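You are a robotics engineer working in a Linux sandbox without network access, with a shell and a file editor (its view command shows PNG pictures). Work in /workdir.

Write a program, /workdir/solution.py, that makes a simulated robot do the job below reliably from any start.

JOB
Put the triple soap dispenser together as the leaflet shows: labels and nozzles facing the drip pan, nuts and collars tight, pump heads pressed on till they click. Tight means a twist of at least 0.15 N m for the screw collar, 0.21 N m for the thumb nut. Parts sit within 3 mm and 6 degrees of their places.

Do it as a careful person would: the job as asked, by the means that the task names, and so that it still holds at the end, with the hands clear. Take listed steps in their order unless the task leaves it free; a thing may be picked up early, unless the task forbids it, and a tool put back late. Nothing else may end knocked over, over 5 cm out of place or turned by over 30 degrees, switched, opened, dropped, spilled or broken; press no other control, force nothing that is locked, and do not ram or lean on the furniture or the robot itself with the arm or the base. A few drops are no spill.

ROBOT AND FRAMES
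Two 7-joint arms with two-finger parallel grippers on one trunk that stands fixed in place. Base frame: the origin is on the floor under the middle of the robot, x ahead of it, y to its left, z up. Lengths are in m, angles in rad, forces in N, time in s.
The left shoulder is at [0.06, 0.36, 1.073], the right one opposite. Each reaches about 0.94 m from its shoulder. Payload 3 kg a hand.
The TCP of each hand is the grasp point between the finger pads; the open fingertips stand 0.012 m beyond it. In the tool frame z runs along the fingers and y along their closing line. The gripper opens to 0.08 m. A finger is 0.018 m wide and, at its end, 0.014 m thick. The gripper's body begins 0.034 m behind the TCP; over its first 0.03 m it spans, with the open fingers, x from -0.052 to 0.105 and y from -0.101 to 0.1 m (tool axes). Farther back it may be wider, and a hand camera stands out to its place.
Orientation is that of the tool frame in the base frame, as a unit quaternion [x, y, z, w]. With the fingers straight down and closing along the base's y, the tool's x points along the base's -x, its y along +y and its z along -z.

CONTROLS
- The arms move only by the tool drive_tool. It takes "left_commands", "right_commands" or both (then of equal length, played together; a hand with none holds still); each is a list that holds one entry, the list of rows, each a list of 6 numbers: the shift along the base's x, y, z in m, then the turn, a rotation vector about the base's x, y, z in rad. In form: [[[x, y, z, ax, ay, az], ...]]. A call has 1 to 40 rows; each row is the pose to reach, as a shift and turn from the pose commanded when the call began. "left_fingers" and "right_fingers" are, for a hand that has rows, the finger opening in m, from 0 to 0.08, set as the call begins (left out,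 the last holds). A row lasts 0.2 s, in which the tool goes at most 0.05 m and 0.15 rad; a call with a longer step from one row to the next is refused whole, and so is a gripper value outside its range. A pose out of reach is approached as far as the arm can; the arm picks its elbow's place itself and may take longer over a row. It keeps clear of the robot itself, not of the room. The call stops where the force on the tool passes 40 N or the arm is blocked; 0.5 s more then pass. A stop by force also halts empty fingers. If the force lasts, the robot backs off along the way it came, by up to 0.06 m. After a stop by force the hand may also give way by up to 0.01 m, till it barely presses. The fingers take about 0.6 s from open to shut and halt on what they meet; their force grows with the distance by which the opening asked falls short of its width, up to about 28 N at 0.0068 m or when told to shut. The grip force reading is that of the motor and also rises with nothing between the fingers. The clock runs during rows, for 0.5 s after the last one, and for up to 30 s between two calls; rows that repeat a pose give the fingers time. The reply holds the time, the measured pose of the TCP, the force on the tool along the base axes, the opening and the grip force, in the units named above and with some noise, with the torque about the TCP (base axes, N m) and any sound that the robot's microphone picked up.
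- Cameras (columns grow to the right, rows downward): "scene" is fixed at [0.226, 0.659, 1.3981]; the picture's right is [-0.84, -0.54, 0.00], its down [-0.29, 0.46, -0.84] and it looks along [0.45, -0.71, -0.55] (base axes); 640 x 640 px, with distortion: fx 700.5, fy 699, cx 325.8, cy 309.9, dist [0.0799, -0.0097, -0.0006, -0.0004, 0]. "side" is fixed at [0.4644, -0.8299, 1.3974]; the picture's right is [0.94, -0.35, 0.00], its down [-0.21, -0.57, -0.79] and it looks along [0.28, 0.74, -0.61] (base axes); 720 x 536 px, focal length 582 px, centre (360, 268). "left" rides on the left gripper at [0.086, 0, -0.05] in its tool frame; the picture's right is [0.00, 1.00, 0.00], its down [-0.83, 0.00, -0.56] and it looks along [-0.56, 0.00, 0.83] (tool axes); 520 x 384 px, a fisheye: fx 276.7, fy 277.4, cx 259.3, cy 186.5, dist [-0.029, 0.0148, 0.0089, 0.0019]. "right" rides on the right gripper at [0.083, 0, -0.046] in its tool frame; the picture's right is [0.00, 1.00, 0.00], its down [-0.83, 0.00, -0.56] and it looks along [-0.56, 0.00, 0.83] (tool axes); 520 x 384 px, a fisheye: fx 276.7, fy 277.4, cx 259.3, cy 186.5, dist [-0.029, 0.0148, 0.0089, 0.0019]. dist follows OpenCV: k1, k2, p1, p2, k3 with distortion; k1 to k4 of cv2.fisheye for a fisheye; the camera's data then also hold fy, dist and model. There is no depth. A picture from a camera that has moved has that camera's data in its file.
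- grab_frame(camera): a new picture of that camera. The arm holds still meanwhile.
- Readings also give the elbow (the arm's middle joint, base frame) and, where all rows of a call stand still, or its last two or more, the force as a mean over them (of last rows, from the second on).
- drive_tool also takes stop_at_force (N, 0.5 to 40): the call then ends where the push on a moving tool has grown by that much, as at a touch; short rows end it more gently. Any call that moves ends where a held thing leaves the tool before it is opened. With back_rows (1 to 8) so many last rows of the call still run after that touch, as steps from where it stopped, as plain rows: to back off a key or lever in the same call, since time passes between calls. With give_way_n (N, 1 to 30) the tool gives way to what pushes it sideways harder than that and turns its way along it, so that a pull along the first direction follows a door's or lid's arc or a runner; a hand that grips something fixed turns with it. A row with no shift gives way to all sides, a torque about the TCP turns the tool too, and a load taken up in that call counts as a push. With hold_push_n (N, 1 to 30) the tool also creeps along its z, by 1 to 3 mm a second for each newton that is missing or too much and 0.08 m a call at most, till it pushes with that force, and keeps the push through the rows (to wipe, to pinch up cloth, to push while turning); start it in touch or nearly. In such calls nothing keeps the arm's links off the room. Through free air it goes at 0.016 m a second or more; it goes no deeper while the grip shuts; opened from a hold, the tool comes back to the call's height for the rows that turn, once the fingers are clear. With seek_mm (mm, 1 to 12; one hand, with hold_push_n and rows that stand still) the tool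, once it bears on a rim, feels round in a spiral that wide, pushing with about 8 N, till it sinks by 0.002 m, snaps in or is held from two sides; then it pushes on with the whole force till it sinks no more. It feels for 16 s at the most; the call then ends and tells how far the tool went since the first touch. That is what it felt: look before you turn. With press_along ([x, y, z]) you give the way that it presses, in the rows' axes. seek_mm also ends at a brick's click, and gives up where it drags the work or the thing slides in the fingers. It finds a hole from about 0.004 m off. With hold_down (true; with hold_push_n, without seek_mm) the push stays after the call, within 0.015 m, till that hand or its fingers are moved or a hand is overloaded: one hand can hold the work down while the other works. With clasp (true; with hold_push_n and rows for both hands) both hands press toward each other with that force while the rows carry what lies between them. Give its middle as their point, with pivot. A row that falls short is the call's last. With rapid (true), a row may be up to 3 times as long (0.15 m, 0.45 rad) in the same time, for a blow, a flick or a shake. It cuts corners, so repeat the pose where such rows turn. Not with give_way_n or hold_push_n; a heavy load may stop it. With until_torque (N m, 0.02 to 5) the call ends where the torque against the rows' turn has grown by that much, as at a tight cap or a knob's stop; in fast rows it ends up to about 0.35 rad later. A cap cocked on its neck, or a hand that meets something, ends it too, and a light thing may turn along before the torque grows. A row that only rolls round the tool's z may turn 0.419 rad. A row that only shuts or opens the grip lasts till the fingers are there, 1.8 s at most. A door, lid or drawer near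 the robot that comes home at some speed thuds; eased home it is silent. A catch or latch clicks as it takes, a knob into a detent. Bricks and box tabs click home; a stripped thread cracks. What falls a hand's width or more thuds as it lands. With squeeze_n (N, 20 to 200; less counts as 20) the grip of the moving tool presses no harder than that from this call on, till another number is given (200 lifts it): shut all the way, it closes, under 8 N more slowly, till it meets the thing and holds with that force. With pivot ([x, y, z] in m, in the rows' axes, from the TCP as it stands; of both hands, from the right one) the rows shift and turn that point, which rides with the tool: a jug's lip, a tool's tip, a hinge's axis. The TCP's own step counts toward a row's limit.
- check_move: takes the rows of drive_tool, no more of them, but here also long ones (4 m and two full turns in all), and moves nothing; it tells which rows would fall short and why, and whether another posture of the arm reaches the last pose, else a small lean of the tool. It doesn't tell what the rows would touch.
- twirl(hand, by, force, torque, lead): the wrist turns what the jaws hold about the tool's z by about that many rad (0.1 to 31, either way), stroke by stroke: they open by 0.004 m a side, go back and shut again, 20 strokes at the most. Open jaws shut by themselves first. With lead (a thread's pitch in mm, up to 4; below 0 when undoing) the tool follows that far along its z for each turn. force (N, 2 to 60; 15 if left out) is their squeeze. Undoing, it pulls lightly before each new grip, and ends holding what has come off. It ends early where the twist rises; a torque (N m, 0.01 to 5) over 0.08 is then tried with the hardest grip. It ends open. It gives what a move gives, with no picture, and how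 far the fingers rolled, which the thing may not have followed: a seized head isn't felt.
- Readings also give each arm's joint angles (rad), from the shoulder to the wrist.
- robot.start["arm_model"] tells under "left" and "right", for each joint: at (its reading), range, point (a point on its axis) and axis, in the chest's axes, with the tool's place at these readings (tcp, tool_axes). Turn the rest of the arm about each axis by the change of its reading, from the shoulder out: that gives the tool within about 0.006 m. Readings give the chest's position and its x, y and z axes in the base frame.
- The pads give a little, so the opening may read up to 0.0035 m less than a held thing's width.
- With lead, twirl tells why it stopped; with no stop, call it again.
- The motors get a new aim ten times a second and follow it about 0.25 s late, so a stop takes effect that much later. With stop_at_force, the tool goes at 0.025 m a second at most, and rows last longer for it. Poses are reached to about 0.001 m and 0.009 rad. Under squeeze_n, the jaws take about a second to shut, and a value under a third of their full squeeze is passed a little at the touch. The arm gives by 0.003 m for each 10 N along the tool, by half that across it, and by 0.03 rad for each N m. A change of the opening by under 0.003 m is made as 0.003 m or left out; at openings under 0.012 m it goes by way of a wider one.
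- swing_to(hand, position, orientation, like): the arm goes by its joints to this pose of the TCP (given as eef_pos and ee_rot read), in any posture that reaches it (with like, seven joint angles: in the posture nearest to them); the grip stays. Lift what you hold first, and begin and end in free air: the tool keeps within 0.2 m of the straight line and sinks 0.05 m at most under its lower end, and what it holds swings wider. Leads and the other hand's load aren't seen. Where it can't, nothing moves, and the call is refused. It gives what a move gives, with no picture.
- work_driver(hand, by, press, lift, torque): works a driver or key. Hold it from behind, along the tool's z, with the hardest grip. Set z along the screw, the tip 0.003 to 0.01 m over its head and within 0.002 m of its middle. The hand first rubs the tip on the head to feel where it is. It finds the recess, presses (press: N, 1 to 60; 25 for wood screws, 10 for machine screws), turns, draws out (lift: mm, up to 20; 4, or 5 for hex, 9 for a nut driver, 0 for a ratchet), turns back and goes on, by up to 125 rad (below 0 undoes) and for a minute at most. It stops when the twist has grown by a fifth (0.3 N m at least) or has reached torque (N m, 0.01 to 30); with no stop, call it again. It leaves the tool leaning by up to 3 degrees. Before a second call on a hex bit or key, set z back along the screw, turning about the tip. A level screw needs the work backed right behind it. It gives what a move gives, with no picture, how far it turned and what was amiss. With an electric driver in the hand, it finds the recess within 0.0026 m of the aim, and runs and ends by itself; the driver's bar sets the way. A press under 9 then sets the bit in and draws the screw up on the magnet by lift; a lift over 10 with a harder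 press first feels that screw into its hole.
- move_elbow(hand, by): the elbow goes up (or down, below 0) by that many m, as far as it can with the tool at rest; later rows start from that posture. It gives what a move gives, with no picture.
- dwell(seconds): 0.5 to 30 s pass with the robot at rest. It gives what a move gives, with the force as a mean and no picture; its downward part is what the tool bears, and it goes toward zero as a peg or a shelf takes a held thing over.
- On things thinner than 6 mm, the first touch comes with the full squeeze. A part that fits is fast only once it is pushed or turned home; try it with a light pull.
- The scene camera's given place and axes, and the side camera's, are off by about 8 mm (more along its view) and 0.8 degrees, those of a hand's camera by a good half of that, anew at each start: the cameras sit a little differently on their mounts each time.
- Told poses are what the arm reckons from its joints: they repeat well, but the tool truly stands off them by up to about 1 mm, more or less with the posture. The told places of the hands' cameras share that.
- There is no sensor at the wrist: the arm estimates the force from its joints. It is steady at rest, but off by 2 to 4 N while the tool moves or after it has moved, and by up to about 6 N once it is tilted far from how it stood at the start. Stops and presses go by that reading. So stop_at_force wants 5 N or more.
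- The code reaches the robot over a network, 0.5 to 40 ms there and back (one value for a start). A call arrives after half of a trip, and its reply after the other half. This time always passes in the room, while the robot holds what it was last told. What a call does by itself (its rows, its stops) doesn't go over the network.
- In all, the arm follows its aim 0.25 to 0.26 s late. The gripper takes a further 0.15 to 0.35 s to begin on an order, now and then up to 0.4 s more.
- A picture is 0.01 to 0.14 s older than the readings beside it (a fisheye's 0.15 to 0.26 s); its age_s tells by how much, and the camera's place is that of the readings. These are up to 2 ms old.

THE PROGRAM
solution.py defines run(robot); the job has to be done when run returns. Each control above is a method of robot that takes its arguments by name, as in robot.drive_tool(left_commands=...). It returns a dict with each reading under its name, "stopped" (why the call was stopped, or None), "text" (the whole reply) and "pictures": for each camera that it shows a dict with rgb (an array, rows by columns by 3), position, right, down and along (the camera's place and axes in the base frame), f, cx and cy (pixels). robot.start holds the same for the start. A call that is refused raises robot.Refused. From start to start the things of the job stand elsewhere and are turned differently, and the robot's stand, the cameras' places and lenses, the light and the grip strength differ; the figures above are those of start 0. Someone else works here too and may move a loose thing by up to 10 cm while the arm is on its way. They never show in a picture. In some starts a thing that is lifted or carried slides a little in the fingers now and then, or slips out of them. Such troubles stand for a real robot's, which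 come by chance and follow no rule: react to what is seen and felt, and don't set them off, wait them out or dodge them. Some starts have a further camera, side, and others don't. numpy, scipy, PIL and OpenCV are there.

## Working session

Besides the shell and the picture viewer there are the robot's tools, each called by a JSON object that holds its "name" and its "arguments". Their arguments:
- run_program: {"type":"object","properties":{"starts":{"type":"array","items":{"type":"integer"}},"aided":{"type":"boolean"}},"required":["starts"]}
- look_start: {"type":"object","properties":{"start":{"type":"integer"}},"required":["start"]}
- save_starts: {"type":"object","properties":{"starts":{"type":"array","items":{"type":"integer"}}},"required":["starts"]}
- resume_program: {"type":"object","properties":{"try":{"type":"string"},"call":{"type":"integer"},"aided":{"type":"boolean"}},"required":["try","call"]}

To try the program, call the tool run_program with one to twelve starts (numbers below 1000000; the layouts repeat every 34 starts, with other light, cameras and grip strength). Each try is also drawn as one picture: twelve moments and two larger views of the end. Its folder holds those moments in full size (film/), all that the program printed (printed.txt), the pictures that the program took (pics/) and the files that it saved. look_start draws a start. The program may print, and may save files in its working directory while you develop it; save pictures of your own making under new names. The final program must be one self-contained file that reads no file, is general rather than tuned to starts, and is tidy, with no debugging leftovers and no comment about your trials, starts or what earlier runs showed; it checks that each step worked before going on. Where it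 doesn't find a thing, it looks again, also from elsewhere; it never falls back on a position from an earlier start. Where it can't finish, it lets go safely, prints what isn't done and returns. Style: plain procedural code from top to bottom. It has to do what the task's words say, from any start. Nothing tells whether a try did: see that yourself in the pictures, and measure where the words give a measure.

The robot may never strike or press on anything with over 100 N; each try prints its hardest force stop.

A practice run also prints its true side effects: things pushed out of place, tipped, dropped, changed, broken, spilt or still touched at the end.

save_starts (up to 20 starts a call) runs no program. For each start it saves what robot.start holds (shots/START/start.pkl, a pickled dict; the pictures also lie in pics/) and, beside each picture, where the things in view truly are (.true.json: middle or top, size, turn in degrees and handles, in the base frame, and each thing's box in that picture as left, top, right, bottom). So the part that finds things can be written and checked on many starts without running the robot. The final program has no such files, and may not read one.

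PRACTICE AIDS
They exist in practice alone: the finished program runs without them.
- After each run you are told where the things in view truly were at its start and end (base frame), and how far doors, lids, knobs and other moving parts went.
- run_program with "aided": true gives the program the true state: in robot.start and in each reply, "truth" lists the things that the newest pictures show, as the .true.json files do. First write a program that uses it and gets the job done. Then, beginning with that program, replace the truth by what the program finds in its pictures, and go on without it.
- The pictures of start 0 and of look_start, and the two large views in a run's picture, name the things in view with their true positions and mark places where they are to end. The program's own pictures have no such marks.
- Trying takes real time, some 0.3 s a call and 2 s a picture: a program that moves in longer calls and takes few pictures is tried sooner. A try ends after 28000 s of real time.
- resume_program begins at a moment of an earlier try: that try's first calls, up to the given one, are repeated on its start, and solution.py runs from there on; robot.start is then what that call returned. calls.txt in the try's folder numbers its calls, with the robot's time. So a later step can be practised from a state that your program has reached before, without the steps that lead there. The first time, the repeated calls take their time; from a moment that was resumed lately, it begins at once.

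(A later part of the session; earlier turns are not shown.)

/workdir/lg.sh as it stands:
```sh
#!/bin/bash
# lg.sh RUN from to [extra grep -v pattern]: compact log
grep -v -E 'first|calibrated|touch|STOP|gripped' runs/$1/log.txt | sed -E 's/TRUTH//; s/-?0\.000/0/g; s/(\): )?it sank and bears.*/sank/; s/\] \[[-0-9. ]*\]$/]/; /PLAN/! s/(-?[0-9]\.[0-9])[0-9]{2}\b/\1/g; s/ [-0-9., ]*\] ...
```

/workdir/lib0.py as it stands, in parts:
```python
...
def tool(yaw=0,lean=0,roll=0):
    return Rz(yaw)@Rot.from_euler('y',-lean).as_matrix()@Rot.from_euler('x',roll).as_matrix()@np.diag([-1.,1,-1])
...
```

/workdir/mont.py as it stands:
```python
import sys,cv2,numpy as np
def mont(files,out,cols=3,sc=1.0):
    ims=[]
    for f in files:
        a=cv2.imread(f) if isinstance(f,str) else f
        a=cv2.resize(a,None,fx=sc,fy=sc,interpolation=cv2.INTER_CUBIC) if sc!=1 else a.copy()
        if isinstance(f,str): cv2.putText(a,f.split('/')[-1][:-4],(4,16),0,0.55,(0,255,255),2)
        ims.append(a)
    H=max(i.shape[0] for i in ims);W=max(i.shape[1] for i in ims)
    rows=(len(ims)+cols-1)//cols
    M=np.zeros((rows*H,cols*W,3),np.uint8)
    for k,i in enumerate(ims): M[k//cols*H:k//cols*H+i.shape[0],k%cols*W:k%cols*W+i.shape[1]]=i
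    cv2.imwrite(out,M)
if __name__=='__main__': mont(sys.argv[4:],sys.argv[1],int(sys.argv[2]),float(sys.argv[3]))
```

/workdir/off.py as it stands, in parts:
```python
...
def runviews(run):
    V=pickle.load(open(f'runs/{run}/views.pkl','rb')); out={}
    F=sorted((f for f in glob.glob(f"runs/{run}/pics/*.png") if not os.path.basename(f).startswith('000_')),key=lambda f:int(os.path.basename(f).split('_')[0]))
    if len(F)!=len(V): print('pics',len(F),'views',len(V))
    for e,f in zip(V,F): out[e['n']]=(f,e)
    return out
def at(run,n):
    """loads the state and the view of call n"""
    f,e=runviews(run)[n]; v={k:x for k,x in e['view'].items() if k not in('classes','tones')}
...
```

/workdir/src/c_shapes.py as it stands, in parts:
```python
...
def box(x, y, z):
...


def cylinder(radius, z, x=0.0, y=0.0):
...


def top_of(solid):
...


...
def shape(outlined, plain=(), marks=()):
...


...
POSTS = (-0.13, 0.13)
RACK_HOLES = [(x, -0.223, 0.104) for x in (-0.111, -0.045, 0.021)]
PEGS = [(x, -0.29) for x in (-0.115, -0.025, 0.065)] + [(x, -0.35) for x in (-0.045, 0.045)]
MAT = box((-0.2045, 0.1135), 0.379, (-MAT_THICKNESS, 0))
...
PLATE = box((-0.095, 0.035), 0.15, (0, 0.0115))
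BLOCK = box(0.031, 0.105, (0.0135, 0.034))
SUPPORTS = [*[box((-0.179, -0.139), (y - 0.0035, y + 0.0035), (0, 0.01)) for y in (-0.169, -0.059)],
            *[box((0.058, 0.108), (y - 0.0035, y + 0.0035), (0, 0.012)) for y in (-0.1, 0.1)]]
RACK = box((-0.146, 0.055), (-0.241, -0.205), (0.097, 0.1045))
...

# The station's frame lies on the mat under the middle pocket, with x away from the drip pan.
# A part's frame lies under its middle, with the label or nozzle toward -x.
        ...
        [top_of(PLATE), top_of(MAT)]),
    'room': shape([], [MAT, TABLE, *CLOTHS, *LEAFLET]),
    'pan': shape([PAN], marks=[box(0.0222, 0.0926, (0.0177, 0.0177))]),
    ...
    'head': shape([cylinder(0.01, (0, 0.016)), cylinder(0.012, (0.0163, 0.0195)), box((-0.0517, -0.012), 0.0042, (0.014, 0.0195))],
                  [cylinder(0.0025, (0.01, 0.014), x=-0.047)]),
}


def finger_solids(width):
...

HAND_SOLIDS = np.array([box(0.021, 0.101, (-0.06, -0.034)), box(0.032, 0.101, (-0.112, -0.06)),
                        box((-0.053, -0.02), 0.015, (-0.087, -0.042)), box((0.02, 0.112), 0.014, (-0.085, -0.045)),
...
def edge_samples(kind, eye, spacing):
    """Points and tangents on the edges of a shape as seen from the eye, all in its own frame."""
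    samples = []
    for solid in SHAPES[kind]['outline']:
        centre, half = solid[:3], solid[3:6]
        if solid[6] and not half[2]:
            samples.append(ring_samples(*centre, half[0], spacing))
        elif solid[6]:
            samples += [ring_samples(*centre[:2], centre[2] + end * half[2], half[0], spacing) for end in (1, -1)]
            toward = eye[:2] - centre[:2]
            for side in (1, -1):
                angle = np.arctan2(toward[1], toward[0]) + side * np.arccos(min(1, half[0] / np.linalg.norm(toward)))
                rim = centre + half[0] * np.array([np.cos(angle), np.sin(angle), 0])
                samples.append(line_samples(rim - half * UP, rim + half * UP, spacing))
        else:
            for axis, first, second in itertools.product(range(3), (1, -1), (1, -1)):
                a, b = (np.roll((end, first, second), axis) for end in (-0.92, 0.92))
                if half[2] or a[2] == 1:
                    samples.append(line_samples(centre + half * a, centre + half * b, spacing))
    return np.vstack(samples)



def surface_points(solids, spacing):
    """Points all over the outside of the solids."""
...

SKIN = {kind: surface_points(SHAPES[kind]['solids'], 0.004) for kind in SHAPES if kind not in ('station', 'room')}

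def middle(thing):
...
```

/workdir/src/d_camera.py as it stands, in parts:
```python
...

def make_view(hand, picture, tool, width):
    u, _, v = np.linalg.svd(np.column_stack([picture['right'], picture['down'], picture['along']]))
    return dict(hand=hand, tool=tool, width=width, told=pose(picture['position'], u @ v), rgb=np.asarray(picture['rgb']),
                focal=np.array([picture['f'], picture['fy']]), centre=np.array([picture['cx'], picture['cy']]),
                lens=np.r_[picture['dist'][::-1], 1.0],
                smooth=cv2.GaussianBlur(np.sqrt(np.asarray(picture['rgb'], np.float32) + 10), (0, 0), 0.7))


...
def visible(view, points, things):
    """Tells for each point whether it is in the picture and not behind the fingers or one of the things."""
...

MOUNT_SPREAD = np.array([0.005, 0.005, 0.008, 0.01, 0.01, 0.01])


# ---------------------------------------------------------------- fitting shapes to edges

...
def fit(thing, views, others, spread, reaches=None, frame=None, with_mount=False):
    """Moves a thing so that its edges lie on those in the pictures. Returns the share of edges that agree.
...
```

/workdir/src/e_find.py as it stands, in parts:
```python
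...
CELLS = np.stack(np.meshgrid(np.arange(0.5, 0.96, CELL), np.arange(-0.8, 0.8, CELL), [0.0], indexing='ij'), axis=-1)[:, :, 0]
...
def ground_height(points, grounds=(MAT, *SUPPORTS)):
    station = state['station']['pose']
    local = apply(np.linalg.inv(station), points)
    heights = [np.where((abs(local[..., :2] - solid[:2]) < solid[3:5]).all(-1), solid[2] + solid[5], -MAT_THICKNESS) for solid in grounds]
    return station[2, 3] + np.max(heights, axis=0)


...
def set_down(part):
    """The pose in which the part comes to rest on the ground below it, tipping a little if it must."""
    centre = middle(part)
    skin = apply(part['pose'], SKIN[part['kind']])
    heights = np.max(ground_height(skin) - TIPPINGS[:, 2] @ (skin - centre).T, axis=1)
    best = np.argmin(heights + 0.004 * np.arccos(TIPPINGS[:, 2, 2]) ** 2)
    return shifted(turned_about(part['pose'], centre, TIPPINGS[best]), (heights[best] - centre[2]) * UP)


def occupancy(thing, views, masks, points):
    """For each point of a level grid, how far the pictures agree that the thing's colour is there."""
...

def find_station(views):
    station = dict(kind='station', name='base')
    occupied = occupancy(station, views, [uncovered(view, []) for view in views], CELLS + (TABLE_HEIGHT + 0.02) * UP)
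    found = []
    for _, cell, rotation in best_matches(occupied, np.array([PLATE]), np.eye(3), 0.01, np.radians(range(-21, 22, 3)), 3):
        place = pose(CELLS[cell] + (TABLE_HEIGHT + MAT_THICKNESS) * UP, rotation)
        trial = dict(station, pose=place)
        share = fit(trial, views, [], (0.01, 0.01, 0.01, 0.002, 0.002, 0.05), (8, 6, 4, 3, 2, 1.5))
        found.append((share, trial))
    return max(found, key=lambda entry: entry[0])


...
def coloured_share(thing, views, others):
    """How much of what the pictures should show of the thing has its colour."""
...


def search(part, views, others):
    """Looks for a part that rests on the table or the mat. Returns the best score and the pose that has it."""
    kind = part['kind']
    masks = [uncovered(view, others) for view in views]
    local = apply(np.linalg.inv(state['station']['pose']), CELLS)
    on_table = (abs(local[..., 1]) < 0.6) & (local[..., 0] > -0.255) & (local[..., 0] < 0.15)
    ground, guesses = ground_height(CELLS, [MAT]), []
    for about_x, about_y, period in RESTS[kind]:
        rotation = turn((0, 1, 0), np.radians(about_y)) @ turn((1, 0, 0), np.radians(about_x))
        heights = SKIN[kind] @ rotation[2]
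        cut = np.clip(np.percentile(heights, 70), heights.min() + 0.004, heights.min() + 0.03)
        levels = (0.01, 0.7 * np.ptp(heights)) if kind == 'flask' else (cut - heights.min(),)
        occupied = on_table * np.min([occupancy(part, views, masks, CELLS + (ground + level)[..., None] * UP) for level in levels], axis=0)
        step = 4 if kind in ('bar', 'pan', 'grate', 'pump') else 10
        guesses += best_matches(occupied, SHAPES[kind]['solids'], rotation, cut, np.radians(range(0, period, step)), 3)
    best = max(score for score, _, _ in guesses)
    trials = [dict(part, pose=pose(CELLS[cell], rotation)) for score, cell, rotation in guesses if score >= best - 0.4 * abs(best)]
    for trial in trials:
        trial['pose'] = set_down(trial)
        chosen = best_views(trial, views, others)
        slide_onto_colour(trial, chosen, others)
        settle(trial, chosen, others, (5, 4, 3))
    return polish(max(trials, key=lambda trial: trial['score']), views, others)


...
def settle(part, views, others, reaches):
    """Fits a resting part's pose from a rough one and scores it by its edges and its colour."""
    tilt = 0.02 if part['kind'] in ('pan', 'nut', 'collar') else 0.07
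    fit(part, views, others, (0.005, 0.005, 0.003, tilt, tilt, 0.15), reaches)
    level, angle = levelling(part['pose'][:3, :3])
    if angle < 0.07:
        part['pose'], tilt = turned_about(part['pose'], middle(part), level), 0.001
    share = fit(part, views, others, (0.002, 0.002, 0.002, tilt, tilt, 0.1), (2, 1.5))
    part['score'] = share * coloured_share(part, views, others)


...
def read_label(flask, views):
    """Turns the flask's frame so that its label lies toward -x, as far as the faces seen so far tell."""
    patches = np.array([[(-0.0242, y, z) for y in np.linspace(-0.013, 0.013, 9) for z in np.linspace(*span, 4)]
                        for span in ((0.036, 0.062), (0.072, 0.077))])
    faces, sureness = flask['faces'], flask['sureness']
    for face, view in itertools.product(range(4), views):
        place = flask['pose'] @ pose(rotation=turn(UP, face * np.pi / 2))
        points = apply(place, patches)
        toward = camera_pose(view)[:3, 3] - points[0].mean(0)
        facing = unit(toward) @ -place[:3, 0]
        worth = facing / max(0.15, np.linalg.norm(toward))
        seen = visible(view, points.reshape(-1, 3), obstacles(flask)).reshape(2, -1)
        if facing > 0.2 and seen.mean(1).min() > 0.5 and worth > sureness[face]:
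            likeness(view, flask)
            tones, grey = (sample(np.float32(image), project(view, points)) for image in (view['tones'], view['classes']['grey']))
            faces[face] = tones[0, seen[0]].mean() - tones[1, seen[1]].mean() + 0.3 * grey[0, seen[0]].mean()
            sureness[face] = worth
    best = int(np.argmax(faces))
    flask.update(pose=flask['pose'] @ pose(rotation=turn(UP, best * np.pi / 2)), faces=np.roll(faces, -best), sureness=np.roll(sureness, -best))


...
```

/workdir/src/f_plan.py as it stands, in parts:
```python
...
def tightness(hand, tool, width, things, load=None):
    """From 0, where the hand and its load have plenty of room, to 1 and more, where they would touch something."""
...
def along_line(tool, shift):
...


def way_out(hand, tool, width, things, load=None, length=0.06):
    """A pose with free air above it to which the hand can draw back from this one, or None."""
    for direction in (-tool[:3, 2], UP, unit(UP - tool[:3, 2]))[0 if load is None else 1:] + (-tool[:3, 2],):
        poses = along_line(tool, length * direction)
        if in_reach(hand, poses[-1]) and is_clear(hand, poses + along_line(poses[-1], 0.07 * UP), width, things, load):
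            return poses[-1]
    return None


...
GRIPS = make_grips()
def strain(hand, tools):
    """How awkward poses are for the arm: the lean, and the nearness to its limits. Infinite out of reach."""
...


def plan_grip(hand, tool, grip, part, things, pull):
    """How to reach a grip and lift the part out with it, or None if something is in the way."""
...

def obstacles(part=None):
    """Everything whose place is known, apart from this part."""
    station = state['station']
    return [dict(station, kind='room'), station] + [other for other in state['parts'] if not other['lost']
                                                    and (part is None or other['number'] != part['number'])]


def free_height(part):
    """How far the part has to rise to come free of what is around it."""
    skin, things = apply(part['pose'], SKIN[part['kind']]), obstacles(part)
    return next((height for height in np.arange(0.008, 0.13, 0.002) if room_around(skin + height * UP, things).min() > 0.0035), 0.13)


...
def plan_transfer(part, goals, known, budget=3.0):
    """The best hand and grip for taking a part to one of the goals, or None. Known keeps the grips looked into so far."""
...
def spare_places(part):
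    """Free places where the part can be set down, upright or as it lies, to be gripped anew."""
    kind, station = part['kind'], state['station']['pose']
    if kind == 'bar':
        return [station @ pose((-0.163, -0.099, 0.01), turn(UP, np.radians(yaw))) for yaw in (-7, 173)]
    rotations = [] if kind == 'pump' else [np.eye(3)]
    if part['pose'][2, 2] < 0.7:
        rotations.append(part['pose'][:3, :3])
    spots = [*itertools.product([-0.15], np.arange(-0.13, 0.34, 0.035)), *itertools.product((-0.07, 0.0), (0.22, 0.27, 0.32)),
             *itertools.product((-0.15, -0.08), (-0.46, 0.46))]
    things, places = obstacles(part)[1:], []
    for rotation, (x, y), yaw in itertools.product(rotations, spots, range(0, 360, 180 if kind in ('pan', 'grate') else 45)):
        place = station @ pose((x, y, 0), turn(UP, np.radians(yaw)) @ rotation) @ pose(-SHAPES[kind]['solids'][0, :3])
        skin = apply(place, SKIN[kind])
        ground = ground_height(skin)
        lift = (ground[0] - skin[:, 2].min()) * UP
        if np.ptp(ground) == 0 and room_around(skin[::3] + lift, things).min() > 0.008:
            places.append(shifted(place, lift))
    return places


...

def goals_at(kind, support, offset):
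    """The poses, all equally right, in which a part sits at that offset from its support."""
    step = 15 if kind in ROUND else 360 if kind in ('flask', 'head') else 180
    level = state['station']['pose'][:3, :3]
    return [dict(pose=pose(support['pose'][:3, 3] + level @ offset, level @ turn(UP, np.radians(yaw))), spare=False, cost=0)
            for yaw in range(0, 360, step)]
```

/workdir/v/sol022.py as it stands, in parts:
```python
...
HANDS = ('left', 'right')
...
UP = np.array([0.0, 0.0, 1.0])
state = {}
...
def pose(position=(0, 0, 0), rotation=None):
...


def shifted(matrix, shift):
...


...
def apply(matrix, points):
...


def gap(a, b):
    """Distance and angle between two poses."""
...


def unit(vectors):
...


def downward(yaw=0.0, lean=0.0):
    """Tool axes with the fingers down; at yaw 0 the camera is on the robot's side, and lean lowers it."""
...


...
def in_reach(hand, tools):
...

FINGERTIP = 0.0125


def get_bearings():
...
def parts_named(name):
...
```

```bash
cd /workdir && grep -v -E 'found' runs/022_start3/log.txt | cut -c1-160 | head -14; grep found runs/022_start3/log.txt | cut -c1-100 | head -30; ls runs/022_start3 runs/022_start3/film; sed -n 110,128p runs/022_start3/calls.txt
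```

```text
4 t4 first 0.79 [0.762 -0.203 0.749]
23 t30 calibrated 0.79 [0.766 -0.200 0.746] [0.0013 0.0010 0.0032 0.0026 0.0030 -0.0077]
29 t60 first 0.51 [0.755 -0.193 0.741]
48 t86 calibrated 0.76 [0.764 -0.198 0.749] [-0.0049 -0.0004 -0.0099 0.0018 -0.0033 0.0001]
113 t210 touch right 0.0004166 stopped in row 9 (right hand): the force on the tool changed by as much as was asked; the commanded pose now lies on the row's li
120 t227 MISHAP stopped in row 3 (left hand): the force on the tool changed by as much as was asked; the commanded pose now lies on the row's line, as far along
156 t284 MISHAP stopped in row 3 (left hand): the force on the tool changed by as much as was asked; the commanded pose now lies on the row's line, as far along
192 t339 MISHAP stopped in row 3 (left hand): the force on the tool changed by as much as was asked; the commanded pose now lies on the row's line, as far along
228 t393 MISHAP stopped in row 3 (left hand): the force on the tool changed by as much as was asked; the commanded pose now lies on the row's line, as far along
264 t448 MISHAP stopped in row 3 (left hand): the force on the tool changed by as much as was asked; the commanded pose now lies on the row's line, as far along
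300 t501 MISHAP stopped in row 3 (left hand): the force on the tool changed by as much as was asked; the commanded pose now lies on the row's line, as far along
336 t556 MISHAP stopped in row 3 (left hand): the force on the tool changed by as much as was asked; the commanded pose now lies on the row's line, as far along
372 t610 MISHAP stopped in row 3 (left hand): the force on the tool changed by as much as was asked; the commanded pose now lies on the row's line, as far along
373 t611 CRASH Traceback (most recent call last):
23 t30 found shampoo 0.52 TRUTH(err [0.1 -0.3 -2.6] tilt 0/0 dyaw -91)
23 t30 found conditioner 0.70 TRUTH(err [0.1 -0.3 -2.6] tilt 0/0 dyaw -0)
23 t30 found body wash 0.64 TRUTH(err [-0.1 0.1 -3.3] tilt 90/90 dyaw -84)
23 t30 found bar 0.30 TRUTH(err [-246.4 67.3 -6.8] tilt 9/0 dyaw -0)
23 t30 found pan 0.58 TRUTH(err [-0.2 -0.7 -2.4] tilt 0/0 dyaw 0)
23 t30 found collar 0.66 TRUTH(err [-0.3 -0.0 -1.9] tilt 0/0)
23 t30 found collar 0.64 TRUTH(err [-0.4 0.0 -2.8] tilt 0/0)
23 t30 found collar 0.64 TRUTH(err [-0.2 0.0 -2.3] tilt 0/0)
48 t86 found grate 0.75 TRUTH(err [-0.667 0.855 0.254] tilt 0/0 dyaw 0)
48 t86 found head 0.60 TRUTH(err [-0.1 1.7 0.3] tilt 2/0 dyaw -1)
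48 t86 found head 0.55 TRUTH(err [-0.6 1.4 0.9] tilt 0/0 dyaw 0)
48 t86 found head 0.52 TRUTH(err [-0.5 1.5 0.0] tilt 0/0 dyaw 0)
48 t86 found nut 0.65 TRUTH(err [57.9 2.9 0.8] tilt 0/0)
48 t86 found nut 0.64 TRUTH(err [-0.2 1.8 0.2] tilt 0/0)
64 t115 found bar 0.13 TRUTH(err [-247.1 67.7 -3.1] tilt 10/0 dyaw 0)
64 t115 found bar 0.27 TRUTH(err [-349.0 -144.3 -17.8] tilt 5/0 dyaw -0)
83 t146 found bar 0.22 TRUTH(err [-348.3 -143.9 -19.5] tilt 6/0 dyaw -0)
83 t146 found bar 0.22 TRUTH(err [-348.3 -143.9 -19.5] tilt 6/0 dyaw -0)
105 t186 found bar 0.26 TRUTH(err [-346.1 -146.6 -23.0] tilt 8/0 dyaw 1)
105 t186 found bar 0.26 TRUTH(err [-346.1 -146.6 -23.0] tilt 8/0 dyaw 1)
137 t249 found shampoo 0.44 TRUTH(err [-0.0 -0.7 -2.4] tilt 0/0 dyaw 0)
137 t249 found shampoo 0.44 TRUTH(err [-0.0 -0.7 -2.4] tilt 0/0 dyaw 0)
153 t275 found pan 0.59 TRUTH(err [-0.3 -0.7 -2.5] tilt 0/0 dyaw 0)
173 t305 found shampoo 0.46 TRUTH(err [-0.1 -0.6 -2.4] tilt 0/0 dyaw 1)
173 t305 found shampoo 0.46 TRUTH(err [-0.1 -0.6 -2.4] tilt 0/0 dyaw 1)
189 t330 found pan 0.63 TRUTH(err [-0.3 -0.7 -2.6] tilt 1/0 dyaw 0)
209 t360 found shampoo 0.44 TRUTH(err [-0.0 0.0 -2.0] tilt 0/0 dyaw -1)
209 t360 found shampoo 0.44 TRUTH(err [-0.0 0.0 -2.0] tilt 0/0 dyaw -1)
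225 t385 found pan 0.65 TRUTH(err [-0.1 -0.7 -2.5] tilt 1/0 dyaw 0)
245 t414 found shampoo 0.46 TRUTH(err [0.3 -0.5 -2.4] tilt 1/0 dyaw 0)
runs/022_start3:
calls.txt
film
film.png
log.txt
pics
printed.txt
solution.py
views.pkl

runs/022_start3/film:
00_0s.png
01_24s.png
02_63s.png
03_85s.png
04_121s.png
05_162s.png
06_208s.png
07_260s.png
08_322s.png
09_399s.png
10_501s.png
11_611s.png
110 201.0 s drive_tool
111 205.6 s drive_tool
112 208.0 s drive_tool
113 210.4 s drive_tool
114 211.5 s drive_tool
115 212.6 s drive_tool
116 215.7 s drive_tool
117 216.6 s drive_tool
118 217.9 s drive_tool
119 222.2 s drive_tool
120 227.1 s drive_tool
121 228.9 s drive_tool
122 230.1 s drive_tool
123 233.1 s drive_tool
124 233.8 s drive_tool
125 234.9 s dwell
126 234.9 s grab_frame
127 235.7 s drive_tool
128 240.2 s drive_tool
```

```bash
cd /workdir && cat > t19.py <<'E'
from off import *
v,T=at('022_start3',153)
use_=None
station=state['station']['pose']; things=obstacles()
for hand in ['left']:
    tools=[station @ pose((-0.062, y, 0.034), downward(yaw)) for y in np.arange(-0.12, 0.13, 0.02) for yaw in np.radians(range(0, 360, 90))]
    c=[(float(strain(hand, tool)),tightness(hand, shifted(tool, -0.004 * UP), 0, things),tool[:3,3],np.degrees(np.arctan2(tool[1,0],tool[0,0]))) for tool in tools]
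    for e in sorted(c,key=lambda e:e[0]+3*e[1])[:4]: print(e)
for run,n in (('022_start5',123),('022_start6',124)):
    R=runviews(run); n=max(R); v,T=at(run,n)
    bar,=parts_named('bar'); print(run,n,bar['pose'][:3,3],bar['lost'],[ (p['name'],p['lost']) for p in state['parts'] if p['lost']])
    things=obstacles(bar)
    for place in spare_places(bar):
      for g in GRIPS['bar']:
        for hand in HANDS:
            a,b=bar['pose']@g['tool'],place@g['tool']
            if np.isfinite(strain(hand,a)+strain(hand,b)):
                print(hand,'holes' if 'in holes' in g else '',np.round([strain(hand,a),strain(hand,b),tightness(hand,a,g['open'],things),tightness(hand,b,g['release'],things),tightness(hand,b,g['width'],things)],2), plan_grip(hand,a,g,bar,things,free_height(bar)) is not None, plan_grip(hand,b,dict(g,open=g['release']),bar,things,free_height(dict(bar,pose=place))) is not None)
E
python t19.py
```

```text
(0.11815802014221499, np.float64(1.8796407506257649), array([ 0.7032, -0.0804,  0.7804]), np.float64(90.15104773572311))
(0.23244217568466508, np.float64(1.979347022182097), array([ 0.7033, -0.1004,  0.7804]), np.float64(90.15104773572311))
(0.23244217568466508, np.float64(2.171215871065471), array([ 0.7033, -0.1004,  0.7804]), np.float64(-179.84895226427687))
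(0.23244217568466508, np.float64(2.171215871065472), array([ 0.7033, -0.1004,  0.7804]), np.float64(0.15104773572311211))
022_start5 123 [ 0.8925 -0.0545  0.7482] False []
022_start6 124 [0.9121 0.0109 0.7501] False []
```

```bash
cd /workdir && grep -h 'found bar' runs/022_start{0,1,4,5,6,9}/log.txt | cut -c1-100 | head -20; echo; ./lg.sh 022_start4 520 1000 | cut -c1-130 | uniq | head -40;  ./lg.sh 022_start0 155 200 | cut -c1-130;  grep -B3 -A4 MISHAP runs/022_start1/log.txt | grep -v STOP | cut -c1-130
```

```text
23 t31 found bar 0.31 TRUTH(err [-242.7 -4.5 -3.9] tilt 11/0 dyaw -0)
64 t118 found bar 0.12 TRUTH(err [-244.5 -4.7 -6.1] tilt 13/0 dyaw 0)
64 t118 found bar 0.29 TRUTH(err [-351.2 257.6 -23.4] tilt 16/0 dyaw 0)
83 t147 found bar 0.32 TRUTH(err [-351.5 258.2 -22.6] tilt 16/0 dyaw 0)
83 t147 found bar 0.32 TRUTH(err [-351.5 258.2 -22.6] tilt 16/0 dyaw 0)
105 t185 found bar 0.27 TRUTH(err [-348.7 258.6 -19.8] tilt 15/0 dyaw 0)
105 t185 found bar 0.90 TRUTH(err [0.522 0.257 0.826] tilt 0/0 dyaw 0)
23 t30 found bar 0.82 TRUTH(err [0.3 -0.5 -3.1] tilt 0/0 dyaw 0)
23 t31 found bar 0.87 TRUTH(err [-0.1 -0.2 2.7] tilt 0/0 dyaw -0)
23 t30 found bar 0.32 TRUTH(err [-246.3 -22.4 -5.8] tilt 7/0 dyaw -0)
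64 t119 found bar 0.08714 TRUTH(err [-246.8 -21.1 -3.7] tilt 10/0 dyaw -1)
64 t119 found bar 0.59 TRUTH(err [45.0 -52.8 -15.5] tilt 30/0 dyaw 11)
23 t32 found bar 0.29 TRUTH(err [-241.5 -6.5 -8.3] tilt 11/0 dyaw -0)
64 t117 found bar 0.07316 TRUTH(err [-245.4 -5.6 -3.5] tilt 12/0 dyaw 0)
64 t117 found bar 0.61 TRUTH(err [63.2 11.2 -12.0] tilt 32/0 dyaw 9)
23 t30 found bar 0.87 TRUTH(err [-0.036 0.006 -1.017] tilt 0/0 dyaw -0)
137 t229 found bar 0.18 TRUTH(err [-3.5 0.0 146.7] tilt 2/0 dyaw 0)
137 t229 found bar 0.87 TRUTH(err [-0.495 0.291 0.528] tilt 0/0 dyaw -0)
259 t411 found bar 0.21 TRUTH(err [0.1 1.3 24.4] tilt 9/0 dyaw 0)
259 t411 found bar 0.84 TRUTH(err [0.504 0.784 0.787] tilt 0/0 dyaw -180)

524 t1239 held collar 0.74 [-0.5 0.3 -0.8] [0.1 1.1 -0.0] (err [0.8 -0.2 0.7] tilt 1/0) 0.0338
526 t1243 lowered collar 1.30 True [00 00]
540 t1320 twirl collar  torque asked for 12.85 5.70
543 t1322 PLAN head right 1.28 seat [0.392 -0.107 -0.914 0.643 -0.315 0.767] [0.359 0.192 -0.914 0.764 0.120 0.919] 0.0233
555 t1343 confirm head 0.21 0.17 [-0.2 0.0 -0.1] (err [-51.0 -45.3 0.5] tilt 0/0 dyaw 6)
555 t1343 MISHAP the head is not where it was
572 t1363 found head 9.71e-05 (err [-50.9 -45.7 0.5] tilt 1/0 dyaw 6)
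572 t1363 found head 0.64 (err [0.4 -0.0 0.8] tilt 0/0 dyaw -1)
572 t1363 PLAN head right 0.94 spare [0 0 -1.000 0.695 -0.272 0.768] [0 0 -1.000 0.615 0.130 0.768] 0.0233
588 t1392 held head 0.53 [0.0 0.2 0.2] [-0.0 -0.3 -0.0] (err [-0.5 0.2 0.8] tilt 1/1 dyaw -1) 0.0229
590 t1396 lowered head 0.39 True [00 00]
594 t1400 PLAN head left 0.51 seat [0.211 0.012 -0.977 0.611 0.130 0.768] [0 0 -1.000 0.766 0.120 0.920] 0.0233
613 t1432 held head 0.56 [2.0 0.2 -2.0] [0.1 -0.1 -1.0] (err [1.3 0.2 1.2] tilt 0/2 dyaw -1) 0.0229
615 t1435 lowered head 0.65 True [00 00]
624 t1446 HEARD drive_tool heard: snap
627 t1451 press -0.87 -6.37
630 t1454 PLAN head right 1.01 seat [-0.003 0.208 -0.978 0.810 -0.240 0.765] [0 0.208 -0.978 0.746 0.050 0.916] 0.0628
642 t1474 confirm head 0.43 0.94 [-0.3 1.3 0.4] (err [0.7 0.4 1.5] tilt 5/0 dyaw 2)
649 t1483 held head 0.55 [0.8 -0.7 -0.3] [0.3 1.7 -0.5] (err [0.7 -0.5 2.1] tilt 2/4 dyaw 2) 0.0
651 t1486 lowered head 3.14 True [00 00]
663 t1504 HEARD drive_tool heard: snap
666 t1509 press -1.96 -7.56
669 t1512 MISHAP there is no way to move the head
166 t293 held grate 0.70 [0.6 -0.0 -0.4] [0.0 -0.1 -0.1] (err [-0.5 -1.2 1.1] tilt 0/1 dyaw -0) 0.0054
168 t296 lowered grate 0.91 True [00 00]
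172 t301 confirm grate 0.32 1.00 [-0.0 0.1 0.0] (err [-0.7 -1.2 0.6] tilt 0/0 dyaw 0)
172 t301 MISHAP the grate is not where it was
189 t322 found grate 0.91 (err [-1.0 -0.9 0.4] tilt 1/0 dyaw 0)
189 t322 PLAN bar right 1.41 spare [0.208 0 -0.978 0.847 -0.135 0.769] [-0.206 0.025 -0.978 0.605 -0.165 0.768] 0.0406
104 t183 sought grate [2.3 2.4 0.2] : it sank and bears again, or is held from
108 t188 confirm grate 0.32 1.00 [0.875 -0.087 0.011] TRUTH(err [-1.4 -1.9 0.9] tilt 0/0 dyaw 0)
108 t188 MISHAP the grate is not where it was
125 t209 found grate 0.62 TRUTH(err [-0.484 0.098 0.960] tilt 3/0 dyaw 0)
125 t209 PLAN bar left 2.04 spare [0.391 0.001 -0.920 0.848 0.034 0.770] [0.388 -0.047 -0.921 0.607 -0.065 0.768] 0.0406
130 t221 confirm bar 0.67 0.92 [-0.598 0.039 0.409] TRUTH(err [-0.3 -0.5 1.4] tilt 0/0 dyaw 0)
134 t225 confirm bar 0.57 0.89 [-0.403 0.403 0.101] TRUTH(err [-0.7 -0.1 1.5] tilt 0/0 dyaw -0)
--
394 t904 confirm pump 0.71 0.98 [0.219 -0.019 0.012] TRUTH(err [-0.591 -0.318 0.688] tilt 0/0)
394 t904 PLAN collar left 0.87 seat [0.205 0.035 -0.978 0.822 0.336 0.768] [0.147 -0.147 -0.978 0.765 -0.070 0.889] 0.0353
402 t922 confirm collar 0 0 [0.0000 0.0000 0.0000] TRUTH(err [-20.9 51.8 1.2] tilt 0/0)
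402 t922 MISHAP the collar is not where it was
419 t945 found collar 0 TRUTH(err [-20.4 50.7 2.2] tilt 0/0)
419 t945 found collar 0.52 TRUTH(err [-0.4 -0.6 2.1] tilt 0/0)
419 t945 PLAN collar left 0.79 seat [0.207 -0.017 -0.978 0.844 0.283 0.769] [0.147 -0.147 -0.978 0.766 -0.070 0.889] 0.0353
424 t957 confirm collar 0.65 0.58 [-0.231 -0.443 -0.008] TRUTH(err [-0.6 -1.1 2.1] tilt 0/0)
```

```bash
cd /workdir && cat > t19.py <<'E'
from off import *
run,name=sys.argv[1],sys.argv[2]
R=runviews(run); n=int(sys.argv[3]) if len(sys.argv)>3 else max(R); v,T=at(run,n)
inv=np.linalg.inv(state['station']['pose'])
for part in [p for p in parts_named(name) if p['seat'] is None and not p['lost']]:
    L=inv@part['pose']; print(name,L[:3,3],np.degrees(np.arctan2(L[1,0],L[0,0])),L[2,2],'rise',free_height(part))
    things=obstacles(part); out=[]
    for g in GRIPS[part['kind']]:
        for hand in HANDS:
            a=part['pose']@g['tool']
            if np.isfinite(strain(hand,a)):
                t=tightness(hand,a,g['open'],things)
                out.append((t,hand,g['width'],g['open'],float(strain(hand,a)),a[:3,2].round(2),a[:3,0].round(2),t<1 and plan_grip(hand,a,g,part,things,free_height(part)) is not None))
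    for e in sorted(out,key=lambda e:e[0])[:8]: print('  ',*[round(x,3) if isinstance(x,float) else x for x in e])
E
python t19.py 022_start4 head
```

```text
head [-0.0754 -0.2751  0.0003] 171.86429721443932 0.9999999999973955 rise 0.008
   0.569 right 0.063 0.077 0.419 [ 0.06  0.4  -0.91] [-0.13 -0.9  -0.41] False
   0.946 right 0.063 0.077 0.863 [ 0.1   0.7  -0.71] [0.1  0.7  0.71] False
   1.067 right 0.063 0.077 0.419 [ 0.06  0.4  -0.91] [-0.13 -0.9  -0.41] False
   1.112 right 0.063 0.069 0.863 [ 0.1   0.7  -0.71] [0.1  0.7  0.71] False
   1.112 right 0.063 0.077 0.863 [ 0.1   0.7  -0.71] [0.1  0.7  0.71] False
   1.153 right 0.063 0.077 0.209 [ 0.03  0.21 -0.98] [-0.14 -0.97 -0.21] False
   1.156 right 0.063 0.069 0.863 [ 0.1   0.7  -0.71] [0.1  0.7  0.71] False
   1.184 right 0.023 0.037 0.0 [ 0.  0. -1.] [-0.94 -0.34 -0.  ] False
```

```bash
cd /workdir
python - <<'E'
import re
def sub(f,a,b,n=1):
    s=open(f).read(); assert s.count(a)>=1,(f,a); 
    if n==1: assert s.count(a)==1,(f,a,s.count(a))
    open(f,'w').write(s.replace(a,b))
c='src/c_shapes.py'
s=open(c).read()
i=s.index("# The station's frame lies"); j=s.index("    'room': shape(")
s=s[:i]+'''# The base's frame lies under its middle pocket, with x away from the drip pan; the mat's lies where the base is set out.
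# A part's frame lies under its middle, with the label or nozzle toward -x.
SHAPES = {
    'base': shape([BLOCK, *[cylinder(0.006, (0.0125, 0.105), y=y) for y in POSTS],
                   *[cylinder(0.0035, (0.105, 0.1257), y=y) for y in POSTS]], [PLATE], [top_of(PLATE)]),
    'mat': shape([RACK], [*SUPPORTS, *[cylinder(0.0035, (0, 0.008), x, y) for x, y in PEGS],
                          *[box((x, x + 0.01), (-0.241, -0.205), (0, 0.097)) for x in (-0.146, 0.045)]], [top_of(MAT)]),
'''+s[j:]
s=s.replace('''                  [cylinder(0.0025, (0.01, 0.014), x=-0.047)]),
}
''','''                  [cylinder(0.0025, (0.01, 0.014), x=-0.047)]),
}
SHAPES['base on mat'] = {key: np.vstack([SHAPES['base'][key], SHAPES['mat'][key]]) for key in ('outline', 'solids')}
''')
s=s.replace("for kind in SHAPES if kind not in ('station', 'room')}","for kind in ('pan', 'grate', 'flask', 'bar', 'nut', 'pump', 'collar', 'head')}")
s=s.replace("    return np.vstack(samples)\n\n\n\n","    return np.vstack(samples)\n\n\n")
s=s.replace("RACK_HOLES = [(x, -0.223, 0.104) for x in (-0.111, -0.045, 0.021)]\n","HOLDERS = {'pump': [(x, -0.223, 0.104) for x in (-0.111, -0.045, 0.021)], 'bar': [(0.083, 0, 0.012)], 'grate': [(-0.16, -0.114, 0.01)]}\n")
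s=s.replace("HAND_SOLIDS = np.array(","FINGERTIP = 0.0125\nCAMERA = np.array([0.085, 0, -0.048])\nHAND_SOLIDS = np.array(")
s+='''

def known_parts(but=None):
    return [part for part in state['parts'] if not part['lost'] and (but is None or part['number'] != but['number'])]


def scenery(but=None):
    """What can hide a part from the cameras."""
    return [state['mat'], state['base'], *known_parts(but)]


def obstacles(but=None):
    return [dict(state['mat'], kind='room'), *scenery(but)]


def parts_named(name):
    return [part for part in state['parts'] if part['name'] == name]
'''
open(c,'w').write(s)

d='src/d_camera.py'
sub(d,"\n\nMOUNT_SPREAD = np.array([0.005, 0.005, 0.008, 0.01, 0.01, 0.01])\n","")
sub(d,"cameras\n\ndef make_view","cameras\n\n# How far a hand's camera may sit off its told place, along and about its own axes.\nMOUNT_SPREAD = np.array([0.005, 0.005, 0.008, 0.01, 0.01, 0.01])\n\n\ndef make_view")

e='src/e_find.py'
sub(e,'''    station = state['station']['pose']
    local = apply(np.linalg.inv(station), points)''','''    mat = state['mat']['pose']
    local = apply(np.linalg.inv(mat), points)''')
sub(e,"return station[2, 3] + np.max(heights, axis=0)","return mat[2, 3] + np.max(heights, axis=0)")
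sub(e,'''def find_station(views):
    station = dict(kind='station', name='base')
    occupied = occupancy(station, views,''','''def find_base(views, kind, others=()):
    """Looks for the base all over the table. Returns the share of its edges that agree, and the base."""
    base = dict(kind=kind)
    occupied = occupancy(base, views,''')
sub(e,'''        trial = dict(station, pose=place)
        share = fit(trial, views, [], (0.01''','''        trial = dict(base, pose=place)
        share = fit(trial, views, others, (0.01''')
sub(e,"local = apply(np.linalg.inv(state['station']['pose']), CELLS)","local = apply(np.linalg.inv(state['mat']['pose']), CELLS)")
sub(e,'''    part['score'] = share * coloured_share(part, views, others)
''','''    skin = apply(part['pose'], SKIN[part['kind']])
    off_ground = max(0, abs(np.min(skin[:, 2] - ground_height(skin))) - 0.005)
    part['score'] = share * coloured_share(part, views, others) / (1 + (off_ground / 0.004) ** 2)
''')
sub(e,'''"""Fits a resting part's pose from a rough one and scores it by its edges and its colour."""''','''"""Fits a resting part's pose from a rough one and scores it by its edges, its colour and its height."""''')
sub(e,"seen = visible(view, points.reshape(-1, 3), obstacles(flask))","seen = visible(view, points.reshape(-1, 3), scenery(flask))")

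f='src/f_plan.py'
s=open(f).read()
i=s.index("def obstacles(part=None):"); j=s.index("def free_height")
s=s[:i]+s[j:]
i=s.index("    for direction in (-tool[:3, 2], UP"); j=s.index("        if in_reach(hand, poses[-1])")
s=s[:i]+'''    back = -tool[:3, 2]
    directions = [UP] if back[2] > 0.999 else [back, UP, unit(UP + back)] if load is None else [UP, unit(UP + back), back]
    for shift in [length * direction for direction in directions] + [0.09 * back]:
        poses = along_line(tool, shift)
'''+s[j:]
s=s.replace("kind, station = part['kind'], state['station']['pose']","kind, mat = part['kind'], state['mat']['pose']").replace("station @ pose(","mat @ pose(")
s=s.replace("things, places = obstacles(part)[1:], []","things, places = scenery(part), []")
s=s.replace("level = state['station']['pose'][:3, :3]","level = state['base']['pose'][:3, :3]")
s=s.replace('''def goals_at(kind''','''def plan_clearing(part):
    """How to take the nearest loose thing out of the way of a part that can't be gripped, or None."""
    def distance(other):
        return np.linalg.norm(middle(other) - middle(part))

    for other in sorted(known_parts(part), key=distance):
        if other['seat'] is None and other['kind'] not in ('pump', 'bar') and distance(other) < 0.13:
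            places = [place for place in spare_places(other) if distance(dict(other, pose=place)) > 0.16]
            plan = places and plan_transfer(other, [dict(pose=place, spare=True, cost=gap(place, other['pose'])[0]) for place in places], {}, 4)
            if plan:
                return plan
    return None


def goals_at(kind''')
open(f,'w').write(s)
E
grep -n "station" src/[a-f]_*.py
```

```text
(no output)
```

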